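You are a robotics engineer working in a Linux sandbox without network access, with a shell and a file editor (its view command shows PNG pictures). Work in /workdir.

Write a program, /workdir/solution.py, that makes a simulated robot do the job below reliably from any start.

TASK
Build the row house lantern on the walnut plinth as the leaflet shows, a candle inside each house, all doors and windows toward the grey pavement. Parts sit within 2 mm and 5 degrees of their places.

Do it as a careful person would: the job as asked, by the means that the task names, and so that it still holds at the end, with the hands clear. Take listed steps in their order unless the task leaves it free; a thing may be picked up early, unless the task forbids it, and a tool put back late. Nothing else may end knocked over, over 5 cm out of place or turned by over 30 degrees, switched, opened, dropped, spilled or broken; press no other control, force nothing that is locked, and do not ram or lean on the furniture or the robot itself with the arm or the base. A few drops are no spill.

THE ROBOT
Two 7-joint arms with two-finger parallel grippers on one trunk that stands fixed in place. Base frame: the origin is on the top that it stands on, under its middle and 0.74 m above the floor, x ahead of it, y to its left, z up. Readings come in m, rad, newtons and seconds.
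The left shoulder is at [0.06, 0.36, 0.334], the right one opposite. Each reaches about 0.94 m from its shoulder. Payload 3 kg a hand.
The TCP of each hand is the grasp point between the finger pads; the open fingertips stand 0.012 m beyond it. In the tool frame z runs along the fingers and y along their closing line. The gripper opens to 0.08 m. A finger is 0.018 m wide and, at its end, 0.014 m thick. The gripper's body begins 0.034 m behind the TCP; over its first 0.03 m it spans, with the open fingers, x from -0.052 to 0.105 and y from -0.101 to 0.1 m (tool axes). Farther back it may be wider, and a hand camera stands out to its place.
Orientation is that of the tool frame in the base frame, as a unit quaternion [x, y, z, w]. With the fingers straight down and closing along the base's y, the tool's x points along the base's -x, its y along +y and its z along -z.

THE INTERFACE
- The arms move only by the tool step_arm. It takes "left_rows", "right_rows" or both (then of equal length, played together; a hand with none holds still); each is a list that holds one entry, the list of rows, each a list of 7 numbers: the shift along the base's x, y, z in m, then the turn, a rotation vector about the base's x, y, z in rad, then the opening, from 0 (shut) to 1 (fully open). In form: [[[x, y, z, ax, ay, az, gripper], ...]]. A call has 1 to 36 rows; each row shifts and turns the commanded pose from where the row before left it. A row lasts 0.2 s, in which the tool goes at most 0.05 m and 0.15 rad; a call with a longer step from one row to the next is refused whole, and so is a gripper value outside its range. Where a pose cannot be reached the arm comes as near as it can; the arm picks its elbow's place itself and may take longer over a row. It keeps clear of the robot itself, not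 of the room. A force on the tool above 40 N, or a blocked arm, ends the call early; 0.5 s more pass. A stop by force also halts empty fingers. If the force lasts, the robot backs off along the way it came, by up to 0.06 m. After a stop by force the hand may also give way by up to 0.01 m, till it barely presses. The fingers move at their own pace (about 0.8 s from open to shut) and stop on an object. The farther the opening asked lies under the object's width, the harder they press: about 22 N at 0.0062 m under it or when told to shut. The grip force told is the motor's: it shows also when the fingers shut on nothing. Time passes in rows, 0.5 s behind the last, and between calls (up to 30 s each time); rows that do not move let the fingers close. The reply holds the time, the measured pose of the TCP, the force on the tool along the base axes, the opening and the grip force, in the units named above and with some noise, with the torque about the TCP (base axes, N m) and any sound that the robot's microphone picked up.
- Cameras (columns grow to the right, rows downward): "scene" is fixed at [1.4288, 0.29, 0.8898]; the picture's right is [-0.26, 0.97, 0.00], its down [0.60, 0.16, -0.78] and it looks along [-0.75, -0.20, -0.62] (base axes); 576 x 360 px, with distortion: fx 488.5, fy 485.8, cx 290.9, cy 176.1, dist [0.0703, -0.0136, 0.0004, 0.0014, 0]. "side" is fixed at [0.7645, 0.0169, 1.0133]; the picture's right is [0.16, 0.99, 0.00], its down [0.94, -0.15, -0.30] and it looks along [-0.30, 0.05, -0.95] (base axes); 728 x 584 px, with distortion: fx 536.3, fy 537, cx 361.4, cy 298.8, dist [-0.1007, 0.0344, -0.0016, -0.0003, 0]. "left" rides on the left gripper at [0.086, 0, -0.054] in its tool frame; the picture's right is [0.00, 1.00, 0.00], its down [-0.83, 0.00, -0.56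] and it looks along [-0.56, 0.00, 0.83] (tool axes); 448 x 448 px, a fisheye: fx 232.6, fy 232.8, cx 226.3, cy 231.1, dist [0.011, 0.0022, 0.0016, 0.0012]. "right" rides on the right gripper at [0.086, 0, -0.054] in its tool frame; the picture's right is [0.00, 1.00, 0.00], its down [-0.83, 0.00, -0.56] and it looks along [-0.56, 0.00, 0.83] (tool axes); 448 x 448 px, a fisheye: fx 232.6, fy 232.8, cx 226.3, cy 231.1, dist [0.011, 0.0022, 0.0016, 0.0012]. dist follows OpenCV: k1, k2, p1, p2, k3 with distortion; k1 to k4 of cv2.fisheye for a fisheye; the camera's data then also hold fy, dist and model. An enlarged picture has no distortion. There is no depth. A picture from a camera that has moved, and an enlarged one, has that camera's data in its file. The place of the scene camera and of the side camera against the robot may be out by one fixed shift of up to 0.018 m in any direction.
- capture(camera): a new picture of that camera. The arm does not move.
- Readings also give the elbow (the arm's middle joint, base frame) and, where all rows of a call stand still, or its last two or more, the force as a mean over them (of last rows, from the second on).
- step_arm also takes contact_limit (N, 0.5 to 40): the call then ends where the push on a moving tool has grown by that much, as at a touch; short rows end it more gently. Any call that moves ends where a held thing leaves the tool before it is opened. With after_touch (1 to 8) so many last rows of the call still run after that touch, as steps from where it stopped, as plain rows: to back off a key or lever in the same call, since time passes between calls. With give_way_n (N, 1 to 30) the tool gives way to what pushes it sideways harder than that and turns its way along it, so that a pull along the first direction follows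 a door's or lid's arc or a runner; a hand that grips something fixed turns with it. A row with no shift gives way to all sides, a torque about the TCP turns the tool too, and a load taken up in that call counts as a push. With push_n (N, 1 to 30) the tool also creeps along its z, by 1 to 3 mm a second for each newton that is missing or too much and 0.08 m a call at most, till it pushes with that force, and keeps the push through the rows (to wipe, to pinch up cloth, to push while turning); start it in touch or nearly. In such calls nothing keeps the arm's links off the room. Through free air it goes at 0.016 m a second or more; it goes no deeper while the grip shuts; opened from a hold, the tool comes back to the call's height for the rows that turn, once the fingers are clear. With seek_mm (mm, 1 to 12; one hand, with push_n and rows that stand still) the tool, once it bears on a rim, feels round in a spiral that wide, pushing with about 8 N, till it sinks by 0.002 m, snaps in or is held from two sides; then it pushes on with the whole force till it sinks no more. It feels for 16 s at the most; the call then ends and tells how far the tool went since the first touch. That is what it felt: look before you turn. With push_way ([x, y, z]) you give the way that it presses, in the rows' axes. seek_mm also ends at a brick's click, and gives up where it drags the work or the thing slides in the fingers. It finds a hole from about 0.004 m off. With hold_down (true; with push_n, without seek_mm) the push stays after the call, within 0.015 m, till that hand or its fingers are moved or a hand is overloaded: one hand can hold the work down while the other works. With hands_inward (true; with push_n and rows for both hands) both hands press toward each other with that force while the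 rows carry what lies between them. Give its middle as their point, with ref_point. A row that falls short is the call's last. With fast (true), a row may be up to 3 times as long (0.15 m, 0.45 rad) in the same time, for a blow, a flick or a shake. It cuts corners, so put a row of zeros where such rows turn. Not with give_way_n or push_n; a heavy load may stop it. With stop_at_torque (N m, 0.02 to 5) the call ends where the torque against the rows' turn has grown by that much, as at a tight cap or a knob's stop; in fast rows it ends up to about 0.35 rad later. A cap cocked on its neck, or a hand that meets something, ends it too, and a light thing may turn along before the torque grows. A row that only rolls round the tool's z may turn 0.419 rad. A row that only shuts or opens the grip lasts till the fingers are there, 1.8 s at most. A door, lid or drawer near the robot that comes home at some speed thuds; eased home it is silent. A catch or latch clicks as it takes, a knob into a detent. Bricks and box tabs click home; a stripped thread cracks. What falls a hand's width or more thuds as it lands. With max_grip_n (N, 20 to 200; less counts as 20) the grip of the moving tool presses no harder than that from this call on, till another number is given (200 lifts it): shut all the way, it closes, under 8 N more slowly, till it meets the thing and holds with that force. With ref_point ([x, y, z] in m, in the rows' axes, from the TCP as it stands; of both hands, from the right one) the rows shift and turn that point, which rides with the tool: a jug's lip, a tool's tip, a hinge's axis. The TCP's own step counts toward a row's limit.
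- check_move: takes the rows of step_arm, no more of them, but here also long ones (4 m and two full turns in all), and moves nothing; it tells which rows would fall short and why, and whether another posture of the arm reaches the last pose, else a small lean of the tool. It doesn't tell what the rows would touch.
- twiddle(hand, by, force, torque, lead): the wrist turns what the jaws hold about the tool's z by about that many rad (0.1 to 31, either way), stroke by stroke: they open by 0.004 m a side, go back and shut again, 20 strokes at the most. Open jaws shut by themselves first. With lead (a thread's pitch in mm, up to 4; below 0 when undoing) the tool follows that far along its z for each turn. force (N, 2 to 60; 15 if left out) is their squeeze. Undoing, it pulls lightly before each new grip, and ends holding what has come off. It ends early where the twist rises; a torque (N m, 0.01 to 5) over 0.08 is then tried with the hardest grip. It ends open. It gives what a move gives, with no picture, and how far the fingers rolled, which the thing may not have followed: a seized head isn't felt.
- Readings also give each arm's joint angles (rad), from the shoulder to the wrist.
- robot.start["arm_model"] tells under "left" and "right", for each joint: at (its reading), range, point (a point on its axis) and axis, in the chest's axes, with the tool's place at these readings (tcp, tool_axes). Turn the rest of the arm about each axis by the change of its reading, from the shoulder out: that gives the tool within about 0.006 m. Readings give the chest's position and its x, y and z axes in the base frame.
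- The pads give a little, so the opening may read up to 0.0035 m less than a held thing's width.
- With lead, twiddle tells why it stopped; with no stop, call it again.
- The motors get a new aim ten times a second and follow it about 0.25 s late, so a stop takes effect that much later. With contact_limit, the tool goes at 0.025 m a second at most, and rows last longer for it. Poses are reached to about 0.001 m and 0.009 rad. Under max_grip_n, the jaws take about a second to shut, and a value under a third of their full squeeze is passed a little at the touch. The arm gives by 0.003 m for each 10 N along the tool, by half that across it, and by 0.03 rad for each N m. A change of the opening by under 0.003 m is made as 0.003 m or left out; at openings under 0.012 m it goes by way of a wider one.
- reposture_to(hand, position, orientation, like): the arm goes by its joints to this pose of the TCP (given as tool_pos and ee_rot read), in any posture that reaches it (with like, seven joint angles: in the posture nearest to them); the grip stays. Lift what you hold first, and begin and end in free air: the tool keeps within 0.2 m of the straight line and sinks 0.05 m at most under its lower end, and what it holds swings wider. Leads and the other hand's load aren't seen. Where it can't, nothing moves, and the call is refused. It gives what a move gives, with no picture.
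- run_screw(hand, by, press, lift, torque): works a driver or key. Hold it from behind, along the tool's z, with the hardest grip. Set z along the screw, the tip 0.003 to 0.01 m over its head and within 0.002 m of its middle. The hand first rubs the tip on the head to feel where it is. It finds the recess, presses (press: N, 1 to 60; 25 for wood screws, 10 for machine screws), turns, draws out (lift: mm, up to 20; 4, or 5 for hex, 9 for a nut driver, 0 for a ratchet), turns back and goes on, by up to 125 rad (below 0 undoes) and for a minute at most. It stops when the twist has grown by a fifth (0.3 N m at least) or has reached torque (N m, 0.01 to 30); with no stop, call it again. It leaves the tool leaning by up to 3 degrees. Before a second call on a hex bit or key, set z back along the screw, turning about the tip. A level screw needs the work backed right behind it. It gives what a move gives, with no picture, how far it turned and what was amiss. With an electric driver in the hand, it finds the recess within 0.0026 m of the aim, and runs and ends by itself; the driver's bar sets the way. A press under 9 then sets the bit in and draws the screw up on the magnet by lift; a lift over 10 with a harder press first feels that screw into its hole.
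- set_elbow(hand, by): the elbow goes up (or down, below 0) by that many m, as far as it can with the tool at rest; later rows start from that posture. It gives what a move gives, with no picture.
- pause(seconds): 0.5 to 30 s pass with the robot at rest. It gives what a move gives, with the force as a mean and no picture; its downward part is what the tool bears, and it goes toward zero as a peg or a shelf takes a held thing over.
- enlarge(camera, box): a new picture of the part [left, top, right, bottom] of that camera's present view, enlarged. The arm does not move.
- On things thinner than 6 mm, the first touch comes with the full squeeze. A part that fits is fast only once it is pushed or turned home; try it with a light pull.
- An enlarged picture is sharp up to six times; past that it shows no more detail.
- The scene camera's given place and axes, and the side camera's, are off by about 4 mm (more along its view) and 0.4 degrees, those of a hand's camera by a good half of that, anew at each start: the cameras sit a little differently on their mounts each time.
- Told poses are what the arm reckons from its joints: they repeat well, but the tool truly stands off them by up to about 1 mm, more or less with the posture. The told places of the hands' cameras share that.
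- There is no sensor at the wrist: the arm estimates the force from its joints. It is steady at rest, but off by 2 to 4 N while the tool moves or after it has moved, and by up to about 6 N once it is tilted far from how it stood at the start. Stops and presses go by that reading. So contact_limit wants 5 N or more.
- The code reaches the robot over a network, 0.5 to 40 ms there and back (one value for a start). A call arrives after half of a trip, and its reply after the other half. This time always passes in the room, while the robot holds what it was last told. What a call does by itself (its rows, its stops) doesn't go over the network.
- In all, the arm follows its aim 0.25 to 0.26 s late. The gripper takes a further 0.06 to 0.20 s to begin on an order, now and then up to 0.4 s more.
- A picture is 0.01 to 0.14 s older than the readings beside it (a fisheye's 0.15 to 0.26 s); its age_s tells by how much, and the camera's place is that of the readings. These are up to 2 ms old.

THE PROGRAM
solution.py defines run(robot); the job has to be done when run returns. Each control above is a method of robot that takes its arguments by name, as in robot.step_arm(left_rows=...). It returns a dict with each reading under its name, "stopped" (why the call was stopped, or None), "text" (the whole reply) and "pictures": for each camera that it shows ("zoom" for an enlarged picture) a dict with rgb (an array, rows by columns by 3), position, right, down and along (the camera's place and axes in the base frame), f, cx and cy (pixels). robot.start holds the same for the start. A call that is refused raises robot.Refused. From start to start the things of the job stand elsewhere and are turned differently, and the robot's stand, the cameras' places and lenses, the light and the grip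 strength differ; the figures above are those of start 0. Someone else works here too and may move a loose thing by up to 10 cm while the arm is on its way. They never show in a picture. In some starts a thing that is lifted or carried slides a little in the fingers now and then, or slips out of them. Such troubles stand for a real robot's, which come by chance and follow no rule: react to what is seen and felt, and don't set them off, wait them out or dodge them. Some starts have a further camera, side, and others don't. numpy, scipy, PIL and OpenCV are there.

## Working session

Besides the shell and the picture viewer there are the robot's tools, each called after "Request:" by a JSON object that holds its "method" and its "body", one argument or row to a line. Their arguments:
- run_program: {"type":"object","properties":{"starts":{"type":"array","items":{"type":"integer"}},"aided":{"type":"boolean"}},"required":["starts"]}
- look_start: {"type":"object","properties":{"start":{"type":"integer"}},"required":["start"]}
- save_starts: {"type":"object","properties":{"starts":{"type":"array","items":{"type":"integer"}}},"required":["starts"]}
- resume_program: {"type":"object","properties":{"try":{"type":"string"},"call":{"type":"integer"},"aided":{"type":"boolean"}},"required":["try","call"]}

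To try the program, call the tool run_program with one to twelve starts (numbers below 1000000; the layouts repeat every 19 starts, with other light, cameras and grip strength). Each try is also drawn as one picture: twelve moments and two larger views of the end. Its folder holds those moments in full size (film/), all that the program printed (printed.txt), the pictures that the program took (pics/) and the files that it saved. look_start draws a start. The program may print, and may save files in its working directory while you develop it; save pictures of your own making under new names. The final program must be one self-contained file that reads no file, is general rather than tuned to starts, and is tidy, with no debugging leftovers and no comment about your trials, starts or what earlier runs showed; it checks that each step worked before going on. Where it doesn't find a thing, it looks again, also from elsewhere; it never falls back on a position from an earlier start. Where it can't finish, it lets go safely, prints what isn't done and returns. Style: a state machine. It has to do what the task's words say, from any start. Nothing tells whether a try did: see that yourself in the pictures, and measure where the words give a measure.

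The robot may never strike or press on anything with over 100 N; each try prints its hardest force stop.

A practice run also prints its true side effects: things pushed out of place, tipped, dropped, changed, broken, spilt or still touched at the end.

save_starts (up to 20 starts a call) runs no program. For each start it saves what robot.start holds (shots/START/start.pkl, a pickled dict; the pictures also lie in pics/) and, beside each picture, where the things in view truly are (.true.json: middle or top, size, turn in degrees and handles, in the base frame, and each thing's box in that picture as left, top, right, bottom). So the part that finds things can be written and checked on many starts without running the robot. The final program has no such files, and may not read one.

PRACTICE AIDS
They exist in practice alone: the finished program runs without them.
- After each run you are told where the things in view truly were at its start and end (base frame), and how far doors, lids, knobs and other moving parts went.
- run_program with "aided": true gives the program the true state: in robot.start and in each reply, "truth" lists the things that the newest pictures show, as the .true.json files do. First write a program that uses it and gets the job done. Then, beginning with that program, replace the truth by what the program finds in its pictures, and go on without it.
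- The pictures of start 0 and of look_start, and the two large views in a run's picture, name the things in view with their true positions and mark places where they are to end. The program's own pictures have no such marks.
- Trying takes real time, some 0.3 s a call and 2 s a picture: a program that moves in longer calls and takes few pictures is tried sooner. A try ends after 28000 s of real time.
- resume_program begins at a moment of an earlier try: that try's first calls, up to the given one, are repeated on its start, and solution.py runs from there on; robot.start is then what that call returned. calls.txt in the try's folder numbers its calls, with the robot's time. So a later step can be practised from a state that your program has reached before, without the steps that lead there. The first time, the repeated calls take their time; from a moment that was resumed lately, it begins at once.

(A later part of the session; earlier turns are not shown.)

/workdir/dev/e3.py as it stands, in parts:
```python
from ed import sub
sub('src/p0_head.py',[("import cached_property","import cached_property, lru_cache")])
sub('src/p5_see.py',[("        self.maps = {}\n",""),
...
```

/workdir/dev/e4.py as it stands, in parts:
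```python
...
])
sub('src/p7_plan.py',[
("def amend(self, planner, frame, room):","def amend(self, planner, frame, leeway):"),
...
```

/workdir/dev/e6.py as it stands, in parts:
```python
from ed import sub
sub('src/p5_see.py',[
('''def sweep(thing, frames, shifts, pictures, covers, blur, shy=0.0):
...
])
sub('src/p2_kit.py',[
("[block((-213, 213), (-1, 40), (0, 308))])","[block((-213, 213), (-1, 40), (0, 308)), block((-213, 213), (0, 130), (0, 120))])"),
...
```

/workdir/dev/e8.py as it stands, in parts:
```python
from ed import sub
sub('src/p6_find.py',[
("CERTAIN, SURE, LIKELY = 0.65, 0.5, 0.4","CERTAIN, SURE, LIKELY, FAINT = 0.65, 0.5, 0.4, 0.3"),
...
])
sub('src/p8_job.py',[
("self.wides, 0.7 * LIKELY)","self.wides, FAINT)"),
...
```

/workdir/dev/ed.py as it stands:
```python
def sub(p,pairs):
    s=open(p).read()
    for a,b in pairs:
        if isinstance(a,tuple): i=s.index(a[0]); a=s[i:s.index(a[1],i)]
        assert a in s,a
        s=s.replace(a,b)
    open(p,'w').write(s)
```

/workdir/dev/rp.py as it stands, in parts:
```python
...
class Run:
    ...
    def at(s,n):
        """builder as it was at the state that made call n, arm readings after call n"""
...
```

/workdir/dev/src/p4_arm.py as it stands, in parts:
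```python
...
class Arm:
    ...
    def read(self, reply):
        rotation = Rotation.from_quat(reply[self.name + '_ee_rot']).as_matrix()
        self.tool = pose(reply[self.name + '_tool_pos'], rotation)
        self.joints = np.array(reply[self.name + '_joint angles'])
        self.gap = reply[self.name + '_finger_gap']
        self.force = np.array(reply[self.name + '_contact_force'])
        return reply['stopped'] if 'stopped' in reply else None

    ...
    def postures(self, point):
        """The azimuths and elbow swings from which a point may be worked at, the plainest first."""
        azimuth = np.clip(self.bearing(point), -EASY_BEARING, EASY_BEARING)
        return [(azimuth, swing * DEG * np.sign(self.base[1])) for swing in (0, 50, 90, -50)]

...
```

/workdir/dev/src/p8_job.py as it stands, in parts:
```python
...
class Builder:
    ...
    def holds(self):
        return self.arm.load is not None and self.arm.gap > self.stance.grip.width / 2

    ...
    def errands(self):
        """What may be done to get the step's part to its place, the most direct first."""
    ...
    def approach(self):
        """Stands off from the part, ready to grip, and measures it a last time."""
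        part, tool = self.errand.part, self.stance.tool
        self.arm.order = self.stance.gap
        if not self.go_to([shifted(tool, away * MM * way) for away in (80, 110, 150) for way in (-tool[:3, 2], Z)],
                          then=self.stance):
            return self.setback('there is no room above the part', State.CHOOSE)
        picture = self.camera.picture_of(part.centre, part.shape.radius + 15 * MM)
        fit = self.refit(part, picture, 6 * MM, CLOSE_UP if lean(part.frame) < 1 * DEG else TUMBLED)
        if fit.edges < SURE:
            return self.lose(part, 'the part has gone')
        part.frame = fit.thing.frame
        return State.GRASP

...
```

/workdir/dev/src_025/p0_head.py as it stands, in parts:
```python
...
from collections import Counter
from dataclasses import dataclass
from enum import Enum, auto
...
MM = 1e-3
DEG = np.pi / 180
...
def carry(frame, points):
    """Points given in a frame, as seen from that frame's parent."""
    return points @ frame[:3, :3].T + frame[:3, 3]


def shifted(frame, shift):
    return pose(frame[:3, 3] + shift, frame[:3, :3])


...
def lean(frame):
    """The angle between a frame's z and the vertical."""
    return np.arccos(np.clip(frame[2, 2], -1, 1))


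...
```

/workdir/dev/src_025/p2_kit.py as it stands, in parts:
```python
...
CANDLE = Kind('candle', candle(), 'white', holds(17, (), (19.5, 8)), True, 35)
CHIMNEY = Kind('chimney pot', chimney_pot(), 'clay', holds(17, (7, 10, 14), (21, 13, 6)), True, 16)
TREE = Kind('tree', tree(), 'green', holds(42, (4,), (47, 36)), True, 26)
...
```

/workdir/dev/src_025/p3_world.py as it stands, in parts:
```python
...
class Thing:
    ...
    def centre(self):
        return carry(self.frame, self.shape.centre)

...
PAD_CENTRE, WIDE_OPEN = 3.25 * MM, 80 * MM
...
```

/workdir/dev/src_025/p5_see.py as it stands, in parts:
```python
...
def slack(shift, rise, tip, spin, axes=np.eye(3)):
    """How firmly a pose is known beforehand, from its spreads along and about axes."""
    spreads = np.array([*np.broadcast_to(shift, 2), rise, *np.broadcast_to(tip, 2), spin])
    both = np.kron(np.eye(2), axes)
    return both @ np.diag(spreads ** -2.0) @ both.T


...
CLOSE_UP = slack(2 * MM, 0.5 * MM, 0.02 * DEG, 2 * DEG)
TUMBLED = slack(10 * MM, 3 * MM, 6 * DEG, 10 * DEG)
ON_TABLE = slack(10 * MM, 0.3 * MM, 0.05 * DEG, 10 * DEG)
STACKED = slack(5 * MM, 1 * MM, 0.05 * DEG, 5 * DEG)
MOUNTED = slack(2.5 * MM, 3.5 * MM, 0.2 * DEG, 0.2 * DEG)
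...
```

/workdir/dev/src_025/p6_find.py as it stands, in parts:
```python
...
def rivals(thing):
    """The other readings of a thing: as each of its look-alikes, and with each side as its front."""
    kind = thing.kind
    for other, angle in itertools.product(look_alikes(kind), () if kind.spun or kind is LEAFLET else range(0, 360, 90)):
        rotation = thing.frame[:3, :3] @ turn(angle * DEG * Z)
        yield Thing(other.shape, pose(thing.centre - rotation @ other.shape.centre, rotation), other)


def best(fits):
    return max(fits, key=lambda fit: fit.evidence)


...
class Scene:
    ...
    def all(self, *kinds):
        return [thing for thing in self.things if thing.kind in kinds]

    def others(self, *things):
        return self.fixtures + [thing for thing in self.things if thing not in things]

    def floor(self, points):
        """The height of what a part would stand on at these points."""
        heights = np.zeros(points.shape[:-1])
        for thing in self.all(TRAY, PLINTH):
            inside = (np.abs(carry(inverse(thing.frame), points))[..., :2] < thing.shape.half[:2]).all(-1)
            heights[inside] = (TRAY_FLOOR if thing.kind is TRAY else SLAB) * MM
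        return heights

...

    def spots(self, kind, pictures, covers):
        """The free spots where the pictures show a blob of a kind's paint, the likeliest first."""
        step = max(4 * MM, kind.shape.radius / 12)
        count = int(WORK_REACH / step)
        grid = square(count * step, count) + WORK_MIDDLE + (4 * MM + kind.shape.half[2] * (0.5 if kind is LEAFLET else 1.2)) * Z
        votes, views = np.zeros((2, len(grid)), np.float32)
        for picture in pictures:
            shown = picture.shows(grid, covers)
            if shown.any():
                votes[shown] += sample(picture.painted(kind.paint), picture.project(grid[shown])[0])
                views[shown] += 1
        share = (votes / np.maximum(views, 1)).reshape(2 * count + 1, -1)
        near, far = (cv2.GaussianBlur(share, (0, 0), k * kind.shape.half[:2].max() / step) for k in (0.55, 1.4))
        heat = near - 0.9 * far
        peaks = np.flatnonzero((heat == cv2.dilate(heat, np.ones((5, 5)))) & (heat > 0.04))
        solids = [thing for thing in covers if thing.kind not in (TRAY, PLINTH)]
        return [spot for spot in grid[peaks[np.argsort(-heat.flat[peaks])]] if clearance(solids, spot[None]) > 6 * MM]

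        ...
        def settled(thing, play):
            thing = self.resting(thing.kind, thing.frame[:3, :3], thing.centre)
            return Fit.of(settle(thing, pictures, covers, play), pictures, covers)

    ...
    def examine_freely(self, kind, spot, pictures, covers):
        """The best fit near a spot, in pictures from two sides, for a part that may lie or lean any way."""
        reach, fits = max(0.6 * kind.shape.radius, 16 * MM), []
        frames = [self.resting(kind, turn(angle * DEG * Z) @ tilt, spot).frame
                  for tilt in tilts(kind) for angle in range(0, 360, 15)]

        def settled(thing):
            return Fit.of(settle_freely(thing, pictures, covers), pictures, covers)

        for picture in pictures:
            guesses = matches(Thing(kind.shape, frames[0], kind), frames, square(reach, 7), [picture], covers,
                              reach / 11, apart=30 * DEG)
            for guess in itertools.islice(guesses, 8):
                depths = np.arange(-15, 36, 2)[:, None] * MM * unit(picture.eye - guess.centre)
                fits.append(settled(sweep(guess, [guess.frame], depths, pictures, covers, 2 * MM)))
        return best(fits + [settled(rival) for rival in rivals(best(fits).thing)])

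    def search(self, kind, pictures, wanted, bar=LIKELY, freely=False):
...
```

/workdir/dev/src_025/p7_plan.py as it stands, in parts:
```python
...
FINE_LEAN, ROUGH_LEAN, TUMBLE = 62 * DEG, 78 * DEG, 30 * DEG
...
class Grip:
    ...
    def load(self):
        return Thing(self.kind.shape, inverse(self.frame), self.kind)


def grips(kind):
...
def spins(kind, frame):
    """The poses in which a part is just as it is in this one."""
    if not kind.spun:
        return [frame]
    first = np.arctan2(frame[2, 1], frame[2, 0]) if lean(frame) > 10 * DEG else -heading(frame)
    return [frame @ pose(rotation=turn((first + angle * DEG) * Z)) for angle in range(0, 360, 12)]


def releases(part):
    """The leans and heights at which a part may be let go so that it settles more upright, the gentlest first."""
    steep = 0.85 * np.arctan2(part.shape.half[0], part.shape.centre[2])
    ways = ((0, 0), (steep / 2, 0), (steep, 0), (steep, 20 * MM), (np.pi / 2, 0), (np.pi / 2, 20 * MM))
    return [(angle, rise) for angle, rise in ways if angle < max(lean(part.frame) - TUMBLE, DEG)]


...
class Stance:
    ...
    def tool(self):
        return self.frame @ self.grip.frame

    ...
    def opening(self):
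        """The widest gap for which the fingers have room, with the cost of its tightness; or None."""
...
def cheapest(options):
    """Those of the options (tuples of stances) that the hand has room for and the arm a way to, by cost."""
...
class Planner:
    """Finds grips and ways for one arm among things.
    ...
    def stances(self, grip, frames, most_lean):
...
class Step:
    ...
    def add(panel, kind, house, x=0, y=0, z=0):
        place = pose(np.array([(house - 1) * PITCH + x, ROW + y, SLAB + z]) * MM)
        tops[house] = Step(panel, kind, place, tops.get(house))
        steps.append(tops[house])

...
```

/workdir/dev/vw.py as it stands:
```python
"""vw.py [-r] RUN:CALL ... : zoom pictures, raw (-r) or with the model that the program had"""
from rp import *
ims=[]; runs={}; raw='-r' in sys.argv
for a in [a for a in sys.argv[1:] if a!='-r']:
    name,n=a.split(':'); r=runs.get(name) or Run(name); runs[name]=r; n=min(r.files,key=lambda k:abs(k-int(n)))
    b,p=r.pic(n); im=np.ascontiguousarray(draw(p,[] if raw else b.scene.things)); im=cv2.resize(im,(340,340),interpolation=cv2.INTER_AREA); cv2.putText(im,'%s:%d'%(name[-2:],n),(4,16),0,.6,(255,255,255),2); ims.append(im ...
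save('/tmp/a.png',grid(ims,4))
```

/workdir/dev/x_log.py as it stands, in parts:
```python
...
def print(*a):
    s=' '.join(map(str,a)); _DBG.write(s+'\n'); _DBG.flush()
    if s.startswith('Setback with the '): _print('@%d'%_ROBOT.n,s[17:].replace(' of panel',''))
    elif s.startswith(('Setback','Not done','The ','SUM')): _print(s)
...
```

Request:
{"method": "run_program", "body": {
  "starts": [68,69,70,71,72,73],
  "aided": true
}}

```text
start 68: the program ran to its end; ended at 1358 s after 1115 calls; force stops 0; side effects: none; picture: runs/027_start68/film.png
truly, at the start (base frame, m): walnut plinth middle [0.427, -0.023, 0.013], turned 103.0 degrees; battery candle middle [0.486, 0.245, 0.021], turned 43.0 degrees; red ground floor piece middle [0.179, -0.265, 0.029], turned 180.0 degrees; red upper floor piece middle [0.292, -0.161, 0.026], turned 41.0 degrees; gable roof piece middle [0.599, 0.132, 0.023], turned 46.0 degrees; battery candle middle [0.627, 0.209, 0.021], turned -90.0 degrees; teal ground floor piece middle [0.116, -0.213, 0.029], turned 40.0 degrees; teal upper floor piece middle [0.185, -0.043, 0.026], turned 39.0 degrees; teal upper floor piece middle [0.123, -0.098, 0.026], turned 44.0 degrees; flat roof piece middle [0.239, -0.102, 0.017], turned 41.0 degrees; chimney pot middle [0.636, 0.334, 0.016], turned -115.0 degrees; battery candle middle [0.658, 0.29, 0.021], turned -56.0 degrees; yellow ground floor piece middle [0.177, -0.158, 0.029], turned 42.0 degrees; yellow upper floor piece middle [0.542, 0.189, 0.026], turned 47.0 degrees; mansard roof piece middle [0.062, -0.154, 0.023], turned 42.0 degrees; chimney pot middle [0.47, 0.347, 0.011], turned -159.0 degrees
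truly, at the end (base frame, m): walnut plinth middle [0.427, -0.024, 0.013], turned 103.0 degrees; battery candle middle [0.435, -0.082, 0.032], turned 8.0 degrees; red ground floor piece middle [0.435, -0.081, 0.04], turned 103.0 degrees; red upper floor piece middle [0.435, -0.082, 0.079], turned 103.0 degrees; gable roof piece middle [0.436, -0.081, 0.112], turned 103.0 degrees; battery candle middle [0.422, -0.025, 0.032], turned -126.0 degrees; teal ground floor piece middle [0.422, -0.025, 0.04], turned 103.0 degrees; teal upper floor piece middle [0.422, -0.024, 0.115], turned 103.0 degrees; teal upper floor piece middle [0.423, -0.024, 0.079], turned 103.0 degrees; flat roof piece middle [0.423, -0.024, 0.142], turned 103.0 degrees; chimney pot middle [0.411, -0.015, 0.155], turned -149.0 degrees; battery candle middle [0.409, 0.032, 0.032], turned -92.0 degrees; yellow ground floor piece middle [0.409, 0.032, 0.04], turned 103.0 degrees; yellow upper floor piece middle [0.409, 0.032, 0.079], turned 103.0 degrees; mansard roof piece middle [0.409, 0.032, 0.112], turned 103.0 degrees; chimney pot middle [0.399, 0.022, 0.132], turned 20.0 degrees
The faults {'shift': 9, 'right': 5, 'unbuild': 5}
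@268 yellow ground floor 3: it takes the other arm
The part INJ amiss
@477 yellow ground floor 3: it is 0.4 mm and 0.1 degrees off
@498 yellow ground floor 3: a part is set aside
The plinth INJ shift [ 1. 14.  0.]
@594 teal upper floor 5: its support is not where it was
@604 teal upper floor 5: a part is set aside
@654 teal ground floor 3: it is 1.8 mm and 0.1 degrees off
@678 teal ground floor 3: a part is set aside
The lantern is built.
SUM calls 1115 t 1358 real 1666 maxcpu 17 rss 427 worst 1.4 0.9 chimney pot

start 69: the program ran to its end; ended at 1298 s after 1037 calls; force stops 0; side effects: none; picture: runs/027_start69/film.png
truly, at the start (base frame, m): walnut plinth middle [0.406, -0.018, 0.013], turned 120.0 degrees; battery candle middle [0.486, 0.245, 0.021], turned 43.0 degrees; red ground floor piece middle [0.243, -0.195, 0.029], turned 50.0 degrees; red upper floor piece middle [0.297, -0.132, 0.026], turned 49.0 degrees; gable roof piece middle [0.599, 0.132, 0.023], turned 46.0 degrees; battery candle middle [0.631, 0.22, 0.021], turned -129.0 degrees; teal ground floor piece middle [0.153, -0.229, 0.029], turned 166.0 degrees; teal upper floor piece middle [0.175, -0.028, 0.026], turned 47.0 degrees; teal upper floor piece middle [0.121, -0.091, 0.026], turned 51.0 degrees; flat roof piece middle [0.236, -0.08, 0.017], turned 48.0 degrees; chimney pot middle [0.67, 0.282, 0.016], turned -109.0 degrees; battery candle middle [0.771, 0.193, 0.016], turned 110.0 degrees; yellow ground floor piece middle [0.182, -0.143, 0.029], turned 49.0 degrees; yellow upper floor piece middle [0.542, 0.189, 0.026], turned 47.0 degrees; mansard roof piece middle [0.067, -0.154, 0.023], turned 49.0 degrees; chimney pot middle [0.472, 0.335, 0.011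], turned 17.0 degrees
truly, at the end (base frame, m): walnut plinth middle [0.406, -0.018, 0.013], turned 120.0 degrees; battery candle middle [0.431, -0.07, 0.032], turned 7.0 degrees; red ground floor piece middle [0.431, -0.071, 0.04], turned 120.0 degrees; red upper floor piece middle [0.431, -0.071, 0.079], turned 120.0 degrees; gable roof piece middle [0.432, -0.072, 0.112], turned 121.0 degrees; battery candle middle [0.372, 0.03, 0.032], turned -140.0 degrees; teal ground floor piece middle [0.401, -0.02, 0.04], turned 121.0 degrees; teal upper floor piece middle [0.401, -0.02, 0.079], turned 121.0 degrees; teal upper floor piece middle [0.401, -0.021, 0.115], turned 121.0 degrees; flat roof piece middle [0.401, -0.021, 0.142], turned 121.0 degrees; chimney pot middle [0.387, -0.015, 0.155], turned -122.0 degrees; battery candle middle [0.402, -0.02, 0.032], turned 111.0 degrees; yellow ground floor piece middle [0.372, 0.03, 0.04], turned 120.0 degrees; yellow upper floor piece middle [0.372, 0.03, 0.079], turned 120.0 degrees; mansard roof piece middle [0.372, 0.03, 0.112], turned 120.0 degrees; chimney pot middle [0.366, 0.017, 0.132], turned 4.0 degrees
The faults {'shift': 1, 'right': 4, 'unbuild': 4}
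The plinth INJ shift [-55.   5.   0.]
@113 candle 2: its support is not where it was
@123 candle 2: a part is set aside
@298 teal ground floor 3: it takes the other arm
@339 teal ground floor 3: a part is set aside
The part INJ amiss
@555 teal ground floor 3: it is 0.2 mm and 0.1 degrees off
@576 teal ground floor 3: a part is set aside
The lantern is built.
SUM calls 1037 t 1298 real 1691 maxcpu 81 rss 414 worst 1.1 -0.1 tree

start 70: the program ran to its end; ended at 1558 s after 1140 calls; force stops 0; side effects: none; picture: runs/027_start70/film.png
truly, at the start (base frame, m): walnut plinth middle [0.388, 0.056, 0.013], turned -167.0 degrees; battery candle middle [0.486, 0.245, 0.021], turned 43.0 degrees; red ground floor piece middle [0.217, -0.247, 0.029], turned -114.0 degrees; red upper floor piece middle [0.306, -0.161, 0.026], turned 44.0 degrees; gable roof piece middle [0.599, 0.132, 0.023], turned 46.0 degrees; battery candle middle [0.702, 0.128, 0.016], turned 127.0 degrees; teal ground floor piece middle [0.132, -0.221, 0.029], turned 42.0 degrees; teal upper floor piece middle [0.193, -0.047, 0.026], turned 42.0 degrees; teal upper floor piece middle [0.134, -0.106, 0.026], turned 47.0 degrees; flat roof piece middle [0.25, -0.104, 0.017], turned 44.0 degrees; chimney pot middle [0.651, 0.16, 0.016], turned 32.0 degrees; battery candle middle [0.771, 0.201, 0.016], turned 169.0 degrees; yellow ground floor piece middle [0.191, -0.163, 0.029], turned 45.0 degrees; yellow upper floor piece middle [0.542, 0.189, 0.026], turned 47.0 degrees; mansard roof piece middle [0.076, -0.165, 0.023], turned 45.0 degrees; chimney pot middle [0.537, 0.283, 0.016], turned 39.0 degrees
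truly, at the end (base frame, m): walnut plinth middle [0.388, 0.056, 0.013], turned -167.0 degrees; battery candle middle [0.446, 0.064, 0.032], turned 19.0 degrees; red ground floor piece middle [0.446, 0.064, 0.04], turned -167.0 degrees; red upper floor piece middle [0.447, 0.064, 0.079], turned -167.0 degrees; gable roof piece middle [0.447, 0.064, 0.112], turned -167.0 degrees; battery candle middle [0.39, 0.051, 0.032], turned 103.0 degrees; teal ground floor piece middle [0.39, 0.051, 0.04], turned -167.0 degrees; teal upper floor piece middle [0.389, 0.051, 0.079], turned -167.0 degrees; teal upper floor piece middle [0.389, 0.051, 0.115], turned -167.0 degrees; flat roof piece middle [0.389, 0.05, 0.142], turned -167.0 degrees; chimney pot middle [0.379, 0.038, 0.155], turned 9.0 degrees; battery candle middle [0.333, 0.038, 0.032], turned 144.0 degrees; yellow ground floor piece middle [0.332, 0.038, 0.04], turned -167.0 degrees; yellow upper floor piece middle [0.332, 0.038, 0.079], turned -167.0 degrees; mansard roof piece middle [0.332, 0.038, 0.112], turned -167.0 degrees; chimney pot middle [0.343, 0.028, 0.132], turned 21.0 degrees
The faults {'shift': 9, 'right': 6, 'unbuild': 3}
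@327 red upper floor 4: it takes the other arm
@428 yellow upper floor 4: the hand met something
The part INJ amiss
@490 red ground floor 3: it is 0.7 mm and 0.3 degrees off
@511 red ground floor 3: a part is set aside
@543 red upper floor 4: it takes the other arm
@546 red upper floor 4: it takes the other arm
The plinth INJ shift [-2. 11.  0.]
@619 teal upper floor 5: its support is not where it was
@629 teal upper floor 5: a part is set aside
@817 mansard roof 6: the grip no longer fits
@844 mansard roof 6: a part is set aside
The lantern is built.
SUM calls 1140 t 1558 real 1860 maxcpu 21 rss 436 worst 1.4 -0.6 tree

start 71: the program ran to its end; ended at 1352 s after 1026 calls; force stops 0; side effects: none; picture: runs/027_start71/film.png
truly, at the start (base frame, m): walnut plinth middle [0.406, 0.023, 0.013], turned 156.0 degrees; battery candle middle [0.486, 0.245, 0.021], turned 43.0 degrees; red ground floor piece middle [0.237, -0.198, 0.029], turned 48.0 degrees; red upper floor piece middle [0.293, -0.136, 0.026], turned 47.0 degrees; gable roof piece middle [0.599, 0.132, 0.023], turned 46.0 degrees; battery candle middle [0.69, 0.263, 0.021], turned 26.0 degrees; teal ground floor piece middle [0.123, -0.206, 0.029], turned 46.0 degrees; teal upper floor piece middle [0.174, -0.029, 0.026], turned 45.0 degrees; teal upper floor piece middle [0.118, -0.091, 0.026], turned 50.0 degrees; flat roof piece middle [0.233, -0.083, 0.017], turned 47.0 degrees; chimney pot middle [0.586, 0.374, 0.016], turned -43.0 degrees; battery candle middle [0.658, 0.191, 0.021], turned 48.0 degrees; yellow ground floor piece middle [0.178, -0.145, 0.029], turned 48.0 degrees; yellow upper floor piece middle [0.542, 0.189, 0.026], turned 47.0 degrees; mansard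 roof piece middle [0.063, -0.153, 0.023], turned 48.0 degrees; chimney pot middle [0.76, 0.189, 0.011], turned 121.0 degrees
truly, at the end (base frame, m): walnut plinth middle [0.405, 0.024, 0.013], turned 156.0 degrees; battery candle middle [0.403, 0.019, 0.032], turned 13.0 degrees; red ground floor piece middle [0.456, -0.005, 0.04], turned 155.0 degrees; red upper floor piece middle [0.457, -0.005, 0.079], turned 156.0 degrees; gable roof piece middle [0.457, -0.005, 0.112], turned 156.0 degrees; battery candle middle [0.351, 0.042, 0.032], turned -10.0 degrees; teal ground floor piece middle [0.403, 0.019, 0.04], turned 156.0 degrees; teal upper floor piece middle [0.403, 0.02, 0.079], turned 156.0 degrees; teal upper floor piece middle [0.403, 0.019, 0.115], turned 156.0 degrees; flat roof piece middle [0.403, 0.019, 0.142], turned 156.0 degrees; chimney pot middle [0.352, 0.029, 0.132], turned 149.0 degrees; battery candle middle [0.457, -0.004, 0.032], turned 72.0 degrees; yellow ground floor piece middle [0.35, 0.043, 0.04], turned 155.0 degrees; yellow upper floor piece middle [0.35, 0.043, 0.079], turned 156.0 degrees; mansard roof piece middle [0.35, 0.043, 0.112], turned 155.0 degrees; chimney pot middle [0.388, 0.015, 0.155], turned 72.0 degrees
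The faults {'shift': 0, 'right': 7, 'unbuild': 3}
The plinth INJ shift [ 1. 20.  0.]
@78 candle 2: its support is not where it was
@88 candle 2: a part is set aside
@405 teal upper floor 4: it takes the other arm
The part INJ amiss
@520 red ground floor 3: it is 0.4 mm and 0.0 degrees off
@541 red ground floor 3: a part is set aside
@728 mansard roof 6: a part is set aside
The lantern is built.
SUM calls 1026 t 1352 real 1716 maxcpu 49 rss 397 worst 0.8 -0.3 tree

start 72: the program ran to its end; ended at 1647 s after 1173 calls; force stops 2, the hardest at 40 N; side effects: none; picture: runs/027_start72/film.png
truly, at the start (base frame, m): walnut plinth middle [0.412, -0.005, 0.013], turned -76.0 degrees; battery candle middle [0.486, 0.245, 0.021], turned 43.0 degrees; red ground floor piece middle [0.247, -0.219, 0.029], turned 45.0 degrees; red upper floor piece middle [0.306, -0.161, 0.026], turned 44.0 degrees; gable roof piece middle [0.599, 0.132, 0.023], turned 46.0 degrees; battery candle middle [0.653, 0.269, 0.021], turned -169.0 degrees; teal ground floor piece middle [0.153, -0.222, 0.029], turned 46.0 degrees; teal upper floor piece middle [0.193, -0.047, 0.026], turned 42.0 degrees; teal upper floor piece middle [0.134, -0.106, 0.026], turned 47.0 degrees; flat roof piece middle [0.25, -0.104, 0.017], turned 44.0 degrees; chimney pot middle [0.653, 0.186, 0.016], turned 88.0 degrees; battery candle middle [0.716, 0.222, 0.021], turned -46.0 degrees; yellow ground floor piece middle [0.191, -0.163, 0.029], turned 45.0 degrees; yellow upper floor piece middle [0.542, 0.189, 0.026], turned 47.0 degrees; mansard roof piece middle [0.076, -0.165, 0.023], turned 45.0 degrees; chimney pot middle [0.479, 0.338, 0.007], turned 43.0 degrees
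truly, at the end (base frame, m): walnut plinth middle [0.413, -0.005, 0.013], turned -76.0 degrees; battery candle middle [0.418, -0.004, 0.032], turned 22.0 degrees; red ground floor piece middle [0.404, 0.053, 0.04], turned -76.0 degrees; red upper floor piece middle [0.403, 0.053, 0.079], turned -76.0 degrees; gable roof piece middle [0.404, 0.054, 0.112], turned -76.0 degrees; battery candle middle [0.404, 0.052, 0.032], turned 180.0 degrees; teal ground floor piece middle [0.418, -0.004, 0.04], turned -76.0 degrees; teal upper floor piece middle [0.417, -0.004, 0.079], turned -76.0 degrees; teal upper floor piece middle [0.417, -0.004, 0.115], turned -76.0 degrees; flat roof piece middle [0.418, -0.004, 0.142], turned -76.0 degrees; chimney pot middle [0.442, -0.05, 0.132], turned 52.0 degrees; battery candle middle [0.432, -0.061, 0.032], turned -45.0 degrees; yellow ground floor piece middle [0.432, -0.061, 0.04], turned -76.0 degrees; yellow upper floor piece middle [0.432, -0.061, 0.079], turned -76.0 degrees; mansard roof piece middle [0.432, -0.061, 0.112], turned -76.0 degrees; chimney pot middle [0.49, 0.327, 0.007], turned 93.0 degrees
The faults {'shift': 0, 'right': 7, 'unbuild': 5}
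The plinth INJ shift [24. -7.  0.]
@78 candle 2: its support is not where it was
@88 candle 2: a part is set aside
@420 teal upper floor 4: it takes the other arm
The part INJ amiss
@543 yellow ground floor 3: it is 0.1 mm and 0.4 degrees off
@564 yellow ground floor 3: a part is set aside
@890 chimney pot 7: the fingers do not hold it
@913 chimney pot 7: the fingers do not hold it
@936 chimney pot 7: the fingers do not hold it
@959 chimney pot 7: the fingers do not hold it
@982 chimney pot 7: the fingers do not hold it
@1007 chimney pot 7: the fingers do not hold it
@1039 chimney pot 7: the fingers do not hold it
@1054 chimney pot 7: there is no room above the part
@1076 chimney pot 7: the fingers do not hold it
@1085 chimney pot 7: there is no way to grip it
Not done: the chimney pot of panel 7, the tree of panel 8, the tree of panel 8
SUM calls 1173 t 1647 real 1977 maxcpu 27 rss 444 worst 0.9 0.2 gable roof

start 73: the program ran to its end; ended at 1400 s after 1158 calls; force stops 0; side effects: none; picture: runs/027_start73/film.png
truly, at the start (base frame, m): walnut plinth middle [0.432, 0.024, 0.013], turned -14.0 degrees; battery candle middle [0.486, 0.245, 0.021], turned 43.0 degrees; red ground floor piece middle [0.237, -0.221, 0.029], turned 43.0 degrees; red upper floor piece middle [0.298, -0.165, 0.026], turned 42.0 degrees; gable roof piece middle [0.599, 0.132, 0.023], turned 46.0 degrees; battery candle middle [0.713, 0.141, 0.016], turned -94.0 degrees; teal ground floor piece middle [0.122, -0.219, 0.029], turned 40.0 degrees; teal upper floor piece middle [0.189, -0.047, 0.026], turned 40.0 degrees; teal upper floor piece middle [0.128, -0.104, 0.026], turned 45.0 degrees; flat roof piece middle [0.244, -0.106, 0.017], turned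 41.0 degrees; chimney pot middle [0.57, 0.28, 0.016], turned 97.0 degrees; battery candle middle [0.612, 0.231, 0.021], turned -100.0 degrees; yellow ground floor piece middle [0.183, -0.162, 0.029], turned 43.0 degrees; yellow upper floor piece middle [0.542, 0.189, 0.026], turned 47.0 degrees; mansard roof piece middle [0.068, -0.16, 0.023], turned 43.0 degrees; chimney pot middle [0.614, 0.323, 0.016], turned 123.0 degrees
truly, at the end (base frame, m): walnut plinth middle [0.432, 0.024, 0.013], turned -14.0 degrees; battery candle middle [0.433, 0.029, 0.032], turned 22.0 degrees; red ground floor piece middle [0.377, 0.043, 0.04], turned -14.0 degrees; red upper floor piece middle [0.376, 0.043, 0.079], turned -15.0 degrees; gable roof piece middle [0.376, 0.043, 0.112], turned -15.0 degrees; battery candle middle [0.49, 0.015, 0.032], turned -94.0 degrees; teal ground floor piece middle [0.433, 0.029, 0.04], turned -14.0 degrees; teal upper floor piece middle [0.432, 0.03, 0.079], turned -14.0 degrees; teal upper floor piece middle [0.432, 0.03, 0.115], turned -13.0 degrees; flat roof piece middle [0.432, 0.029, 0.142], turned -14.0 degrees; chimney pot middle [0.484, 0.029, 0.132], turned 13.0 degrees; battery candle middle [0.376, 0.043, 0.032], turned -148.0 degrees; yellow ground floor piece middle [0.489, 0.015, 0.04], turned -14.0 degrees; yellow upper floor piece middle [0.489, 0.015, 0.079], turned -14.0 degrees; mansard roof piece middle [0.489, 0.015, 0.112], turned -14.0 degrees; chimney pot middle [0.446, 0.036, 0.155], turned 74.0 degrees
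The faults {'shift': 0, 'right': 7, 'unbuild': 6}
The plinth INJ shift [-19.  22.   0.]
@78 candle 2: its support is not where it was
@88 candle 2: a part is set aside
@423 teal upper floor 4: it takes the other arm
The part INJ amiss
@723 red upper floor 4: it is 1.2 mm and 0.2 degrees off
@744 red upper floor 4: a part is set aside
@824 flat roof 6: it is 1.1 mm and 0.5 degrees off
@963 tree 8: there is no way to carry it
@974 tree 8: a part is set aside
@1085 tree 8: it does not go down
The lantern is built.
SUM calls 1158 t 1400 real 1773 maxcpu 22 rss 417 worst 1.2 0.2 chimney pot
```

```bash
cd /workdir/runs; grep -n "stopped" 027_start72/debug.txt | grep -v "as much as" | cut -c1-150; awk '/== the chimney/{c++} c>=2' 027_start72/debug.txt | head -44 | cut -c1-150; python3 - <<'EOF'
import pickle,numpy as np
d=pickle.load(open('/workdir/runs/027_start72/calls.pkl','rb'))
for i in range(880,892):
    n,kw,c,t=d['log'][i]
    if 'left_tool_pos' in c: print(i+1,n,c['left_tool_pos'],c['left_finger_gap'],c['left_contact_force'],c['left_grasp_force'],(c['stopped'] or '')[:80])
EOF
```

```text
256:    stopped@911: in row 1 (left hand): the force on the tool passed its limit at 40 N (the readings
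266:    stopped@934: in row 1 (left hand): the force on the tool passed its limit at 40 N (the readings
choose>INSPECT n866 t1056 real1357 cpu0 == the chimney pot of panel 7
    examine@870 chimney pot 1 e0.36 p0.47 s133 lean 0 err 7.4 0.3 y0.0
    examine_freely@874 chimney pot 2 e0.93 p0.80 s252 lean 87 err 6.3 -8.1 y0.0
inspect>PLAN n874 t1065 real1371 cpu7 
plan>APPROACH n879 t1081 real1385 cpu2 left final=True az-48 tilt26 gap23 at [0.008 0.    0.024]
    refit@883 chimney pot e0.91 p0.74 s122 moved [ 0.7 -0.7  1.9] err 7.0 -8.8 y0.0
    feel 0.2 force [ 2.  -0.9  2.3]
Setback with the chimney pot of panel 7: the fingers do not hold it
grasp>CHOOSE n890 t1099 real1399 cpu0 gap 23.0
choose>INSPECT n890 t1099 real1399 cpu0 == the chimney pot of panel 7
    examine@895 chimney pot 1 e0.42 p0.40 s132 lean 0 err 10.0 0.7 y0.0
    examine_freely@899 chimney pot 2 e0.90 p0.81 s253 lean 87 err 6.9 -8.2 y0.0
inspect>PLAN n899 t1114 real1423 cpu8 
plan>APPROACH n901 t1114 real1428 cpu0 left final=True az-49 tilt27 gap23 at [0.008 0.    0.024]
    refit@906 chimney pot e0.89 p0.74 s122 moved [ 0.6 -0.8  1.9] err 7.5 -8.9 y0.0
    feel 0.0 force [1.3 1.3 1.3]
    stopped@911: in row 1 (left hand): the force on the tool passed its limit at 40 N (the readings
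Setback with the chimney pot of panel 7: the fingers do not hold it
grasp>CHOOSE n913 t1142 real1445 cpu0 gap 23.0
choose>INSPECT n913 t1142 real1445 cpu0 == the chimney pot of panel 7
    examine@918 chimney pot 1 e0.33 p0.52 s132 lean 0 err 5.5 3.8 y0.0
    examine_freely@922 chimney pot 2 e0.91 p0.80 s254 lean 87 err 7.6 -6.8 y0.0
inspect>PLAN n922 t1158 real1463 cpu7 
plan>APPROACH n924 t1158 real1469 cpu1 left final=True az-41 tilt26 gap28 at [0.008 0.    0.024]
    refit@929 chimney pot e0.90 p0.80 s104 moved [ 0.9 -0.7  2.6] err 8.5 -7.5 y0.0
    feel 0.5 force [0.9 0.6 0.9]
    stopped@934: in row 1 (left hand): the force on the tool passed its limit at 40 N (the readings
Setback with the chimney pot of panel 7: the fingers do not hold it
grasp>CHOOSE n936 t1188 real1487 cpu0 gap 28.1
choose>INSPECT n936 t1188 real1487 cpu0 == the chimney pot of panel 7
    examine@941 chimney pot 1 e0.30 p0.54 s133 lean 0 err 5.5 3.4 y0.0
    examine_freely@945 chimney pot 2 e0.91 p0.80 s254 lean 87 err 7.5 -6.9 y0.0
inspect>PLAN n945 t1204 real1506 cpu6 
plan>APPROACH n947 t1204 real1511 cpu1 left final=True az-41 tilt26 gap28 at [0.008 0.    0.024]
    refit@952 chimney pot e0.89 p0.81 s104 moved [ 1.1 -0.4  2.6] err 8.6 -7.3 y0.0
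    feel 0.2 force [ 1.2 -1.2  0.7]
Setback with the chimney pot of panel 7: the fingers do not hold it
grasp>CHOOSE n959 t1232 real1529 cpu0 gap 28.1
choose>INSPECT n959 t1232 real1529 cpu0 == the chimney pot of panel 7
    examine@964 chimney pot 1 e0.36 p0.49 s133 lean 0 err 6.7 -1.4 y0.0
    examine_freely@968 chimney pot 2 e0.88 p0.84 s256 lean 87 err 7.7 -7.4 y0.0
inspect>PLAN n968 t1248 real1549 cpu7 
plan>APPROACH n970 t1248 real1554 cpu1 left final=True az-38 tilt27 gap28 at [0.008 0.    0.024]
    refit@975 chimney pot e0.89 p0.83 s104 moved [ 1.  -0.6  2.4] err 8.7 -8.1 y0.0
881 step_arm [0.4754, 0.345, 0.1023] 0.0228 [2.1, -0.6, 0.8] 0.0 
882 pause [0.4754, 0.3449, 0.1025] 0.0228 [2.1, -0.5, 0.8] 0.1 
885 step_arm [0.4899, 0.3557, 0.1036] 0.0228 [0.6, -0.4, 0.8] 0.2 
886 step_arm [0.4769, 0.3448, 0.0283] 0.0228 [1.3, -0.1, 3.0] 0.0 
887 step_arm [0.4773, 0.3449, 0.0254] 0.0228 [2.0, -0.9, 2.3] 0.0 
888 step_arm [0.4793, 0.3463, 0.0296] 0.0 [3.1, 1.3, 8.9] 28.9 
889 step_arm [0.4793, 0.3463, 0.0298] 0.023 [0.2, -1.5, 0.5] 0.0 
890 step_arm [0.4864, 0.3529, 0.0851] 0.023 [0.1, -0.4, -0.5] 0.1 
892 step_arm [0.5075, 0.3463, 0.1268] 0.023 [0.0, 0.1, 0.2] 0.0 
```

```bash
cd /workdir/dev; export OMP_NUM_THREADS=1; python3 vw.py 027_start72:870 027_start72:874 027_start72:883 027_start72:929; for r in 019_start15 023_start34 024_start53; do echo $r; grep -A12 "== the chimney" ../runs/$r/debug.txt | grep -B1 -A6 "lean 8[0-9]\|lean 9" | head -14 | cut -c1-130; done
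```

```text
019_start15
023_start34
024_start53grep: ../runs/019_start15/debug.txt: No such file or directory
```

View /tmp/a.png

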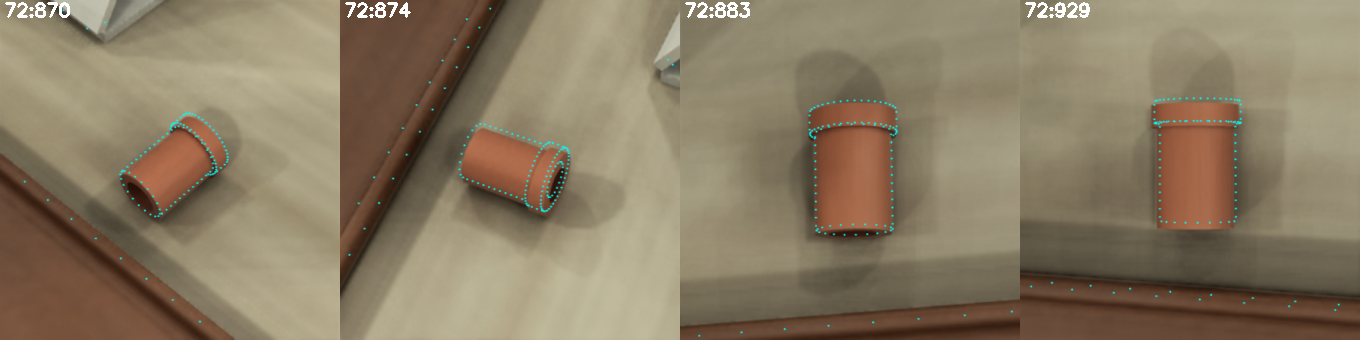

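```bash
cd /workdir/dev; export OMP_NUM_THREADS=1; for r in 023_start34 024_start53; do echo $r; grep -A8 "== the chimney" ../runs/$r/debug.txt | grep "^plan\|refit.*chimney\|gap\|held" | head -8 | cut -c1-130; done; cat > /tmp/t.py <<'EOF'
import sys; sys.path.insert(0,'/workdir/dev')
from rp import *
np.set_printoptions(precision=1,suppress=True,linewidth=200)
r=Run('027_start72'); b=r.at(875); a=b.arm
part=[t for t in b.scene.all(CHIMNEY) if t not in b.placed.values()][0]; b.part=part
print(part.centre*1e3,lean(part.frame)/DEG, carry(part.frame,part.shape.vertices)[:,2].min()*1e3)
e=next(b.errands()); P=Planner(a,b.scene.others(part),a.postures(part.centre)[0])
starts=spins(part.kind,part.frame); options=[]
for grip in grips(part.kind):
    picks=list(P.stances(grip,starts,ROUGH_LEAN)); options+=itertools.product(picks,P.stances(grip,e.goals,e.most_lean) if picks else ())
seen=set()
for pick,put in itertools.islice(cheapest(options),400):
    k=(id(pick))
    if k in seen: continue
    seen.add(k); pad=carry(pick.grip.frame,PAD_CENTRE*Z)*1e3
    print('pad',pad,'cost %.1f %.1f open %.1f %.1f'%(pick.cost,put.cost,pick.opening[1],put.opening[1]),'tilt %.0f %.0f roll %.2f'%(np.arcsin(pick.tool[2,0])/DEG,np.arcsin(put.tool[2,0])/DEG,pick.tool[2,1]),'z',pick.tool[2,3]*1e3)
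    if len(seen)>14: break
EOF
python3 /tmp/t.py
```

```text
023_start34
plan>APPROACH n1106 t1279 real1474 cpu0 left final=True az-12 tilt-0 gap28 at [0.   0.   0.02]
    refit@1110 chimney pot e0.90 p0.88 s129 moved [ 0.2 -0.1  0.3] err 0.3 -0.9 y0.0
grasp>TRANSPORT n1115 t1289 real1482 cpu0 gap 14.7
    held@1120 e0.79 p0.60 s119 moved [ 0.3  0.6 -0.7] turn 0.0 err 0.3 -0.8 y0.0
plan>APPROACH n1162 t1344 real1544 cpu4 left final=True az12 tilt30 gap38 at [-0.021  0.     0.04 ]
grasp>TRANSPORT n1171 t1357 real1552 cpu0 gap 24.5
024_start53
[478.1 338.1   6.1] 86.98680670301333 -1.5322182711893375
pad [14.  0. 17.] cost 6.4 5.7 open 3.1 0.0 tilt 26 -60 roll 0.21 z 22.929624366882887
pad [-14.   0.  17.] cost 8.9 8.0 open 3.1 0.0 tilt -26 60 roll -0.21 z 22.929624366882887
```

```bash
cd /workdir/dev; export OMP_NUM_THREADS=1; grep "^CHIMNEY" src_024/p2_kit.py; cat > /tmp/e1.py <<'EOF'
from ed import sub
sub('src/p2_kit.py',[("holds(17, (7, 10, 14), (21, 13, 6))","holds(17, (3.5, 5.5, 7), (21, 13, 6))")])
sub('src/p5_see.py',[("TUMBLED = slack(10 * MM, 3 * MM, 6 * DEG, 10 * DEG)\n","TUMBLED = slack(10 * MM, 3 * MM, 6 * DEG, 10 * DEG)\nLYING = slack(5 * MM, 0.5 * MM, 3 * DEG, 5 * DEG)\n")])
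sub('src/p6_find.py',[
('''    def spots(self, kind, pictures, covers):''','''    def grounded(self, thing):
        """The thing set down on what is under it, unless it is so far above that something else must bear it."""
        corners = carry(thing.frame, thing.shape.vertices)
        gap = (corners[:, 2] - self.floor(corners)).min()
        return thing.at(shifted(thing.frame, -gap * Z)) if abs(gap) < 4 * MM else thing

    def spots(self, kind, pictures, covers):'''),
('''        return best(fits + [settled(rival) for rival in rivals(best(fits).thing)])
''','''        fit = best(fits + [settled(rival) for rival in rivals(best(fits).thing)])
        return replace(fit, thing=self.grounded(fit.thing))
''')])
sub('src/p0_head.py',[("from dataclasses import dataclass","from dataclasses import dataclass, replace")])
sub('src/p8_job.py',[("1 * DEG else TUMBLED)","1 * DEG else LYING)")])
EOF
python3 -c "exec(open('/tmp/e1.py').read())"; sed -i 's/^print(part.centre/part.frame=b.scene.grounded(part).frame\nprint(part.centre/; s/^e=next(b.errands()); P=\(.*\)$/P=\1; e=list(b.errands())[int(sys.argv[1])]; print(e.final,e.part.kind.name,lean(e.goals[0])\/DEG)/; s/len(seen)>14/len(seen)>3/' /tmp/t.py; for k in 0 1 2 3; do python3 /tmp/t.py $k; done
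```

```text
CHIMNEY = Kind('chimney pot', chimney_pot(), 'clay', holds(17, (7,), (21, 13, 6)), ((Y, 0), (Y, 87), (Y, 180)), True, 16)
[478.1 338.1   7.6] 86.98680670301333 0.0
True chimney pot 0.0
[478.1 338.1   7.6] 86.98680670301333 0.0
False chimney pot 0.0
[478.1 338.1   7.6] 86.98680670301333 0.0
False chimney pot 15.383224940660018
[478.1 338.1   7.6] 86.98680670301333 0.0
False chimney pot 30.76644988132001
pad [-7.  0. 17.] cost 5.7 7.4 open 0.0 0.0 tilt -7 49 roll 0.00 z 18.16820664240057
pad [-5.5  0.  17. ] cost 4.9 7.3 open 0.0 1.8 tilt 3 59 roll 0.00 z 16.689921082071095
pad [-7.  0. 17.] cost 5.5 7.9 open 0.0 1.5 tilt 3 59 roll 0.00 z 18.187847267666655
pad [-3.5  0.  17. ] cost 4.3 6.7 open 2.1 2.6 tilt 3 59 roll 0.00 z 14.692686167943682
```

```bash
cd /workdir/dev; export OMP_NUM_THREADS=1; cat > /tmp/e1.py <<'EOF'
from ed import sub
sub('src/p7_plan.py',[("    steep = 0.85 * np.arctan2(part.shape.half[0], part.shape.centre[2])\n",
"    corners = part.shape.vertices\n    steep = 0.85 * np.arctan2(corners[corners[:, 2] < 1 * MM, 0].max(), part.shape.centre[2])\n")])
EOF
python3 -c "exec(open('/tmp/e1.py').read())"; python3 /tmp/t.py 3; ONLY=chimney timeout 400 python3 t_chain.py 5 022_start19 023_start25 023_start32 022_start36 022_start20 2>&1 | tail; python3 build.py src/p*.py x_log.py
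```

```text
[478.1 338.1   7.6] 86.98680670301333 0.0
False chimney pot 27.73577811930033
pad [-7.  0. 17.] cost 5.7 7.6 open 0.0 0.0 tilt -7 52 roll 0.00 z 18.16820664240057
pad [-7.  0. 17.] cost 5.5 8.1 open 0.0 2.4 tilt 3 62 roll 0.00 z 18.187847267666655
pad [-5.5  0.  17. ] cost 4.9 7.5 open 0.0 4.9 tilt 3 62 roll 0.00 z 16.689921082071095
19 chimney pot Y 87 [0.59 0.18] lF 7s
19 chimney pot Y 87 [0.78 0.13] lF 0s
25 chimney pot Y 180 [0.58 0.21] l90^ NONE 45s
25 chimney pot Y 180 [0.62 0.24] l90^ NONE 34s
32 chimney pot Y 180 [0.56 0.3 ] l90^ NONE 30s
32 chimney pot Y 180 [0.65 0.17] l90^ NONE 32s
36 chimney pot Y 180 [0.63 0.3 ] l90^ lF 7s
36 chimney pot Y 180 [0.62 0.3 ] l90^ lF 7s
20 chimney pot Y 180 [0.62 0.34] l90^ lF 6s
20 chimney pot Y 87 [0.63 0.34] lF 1s
```

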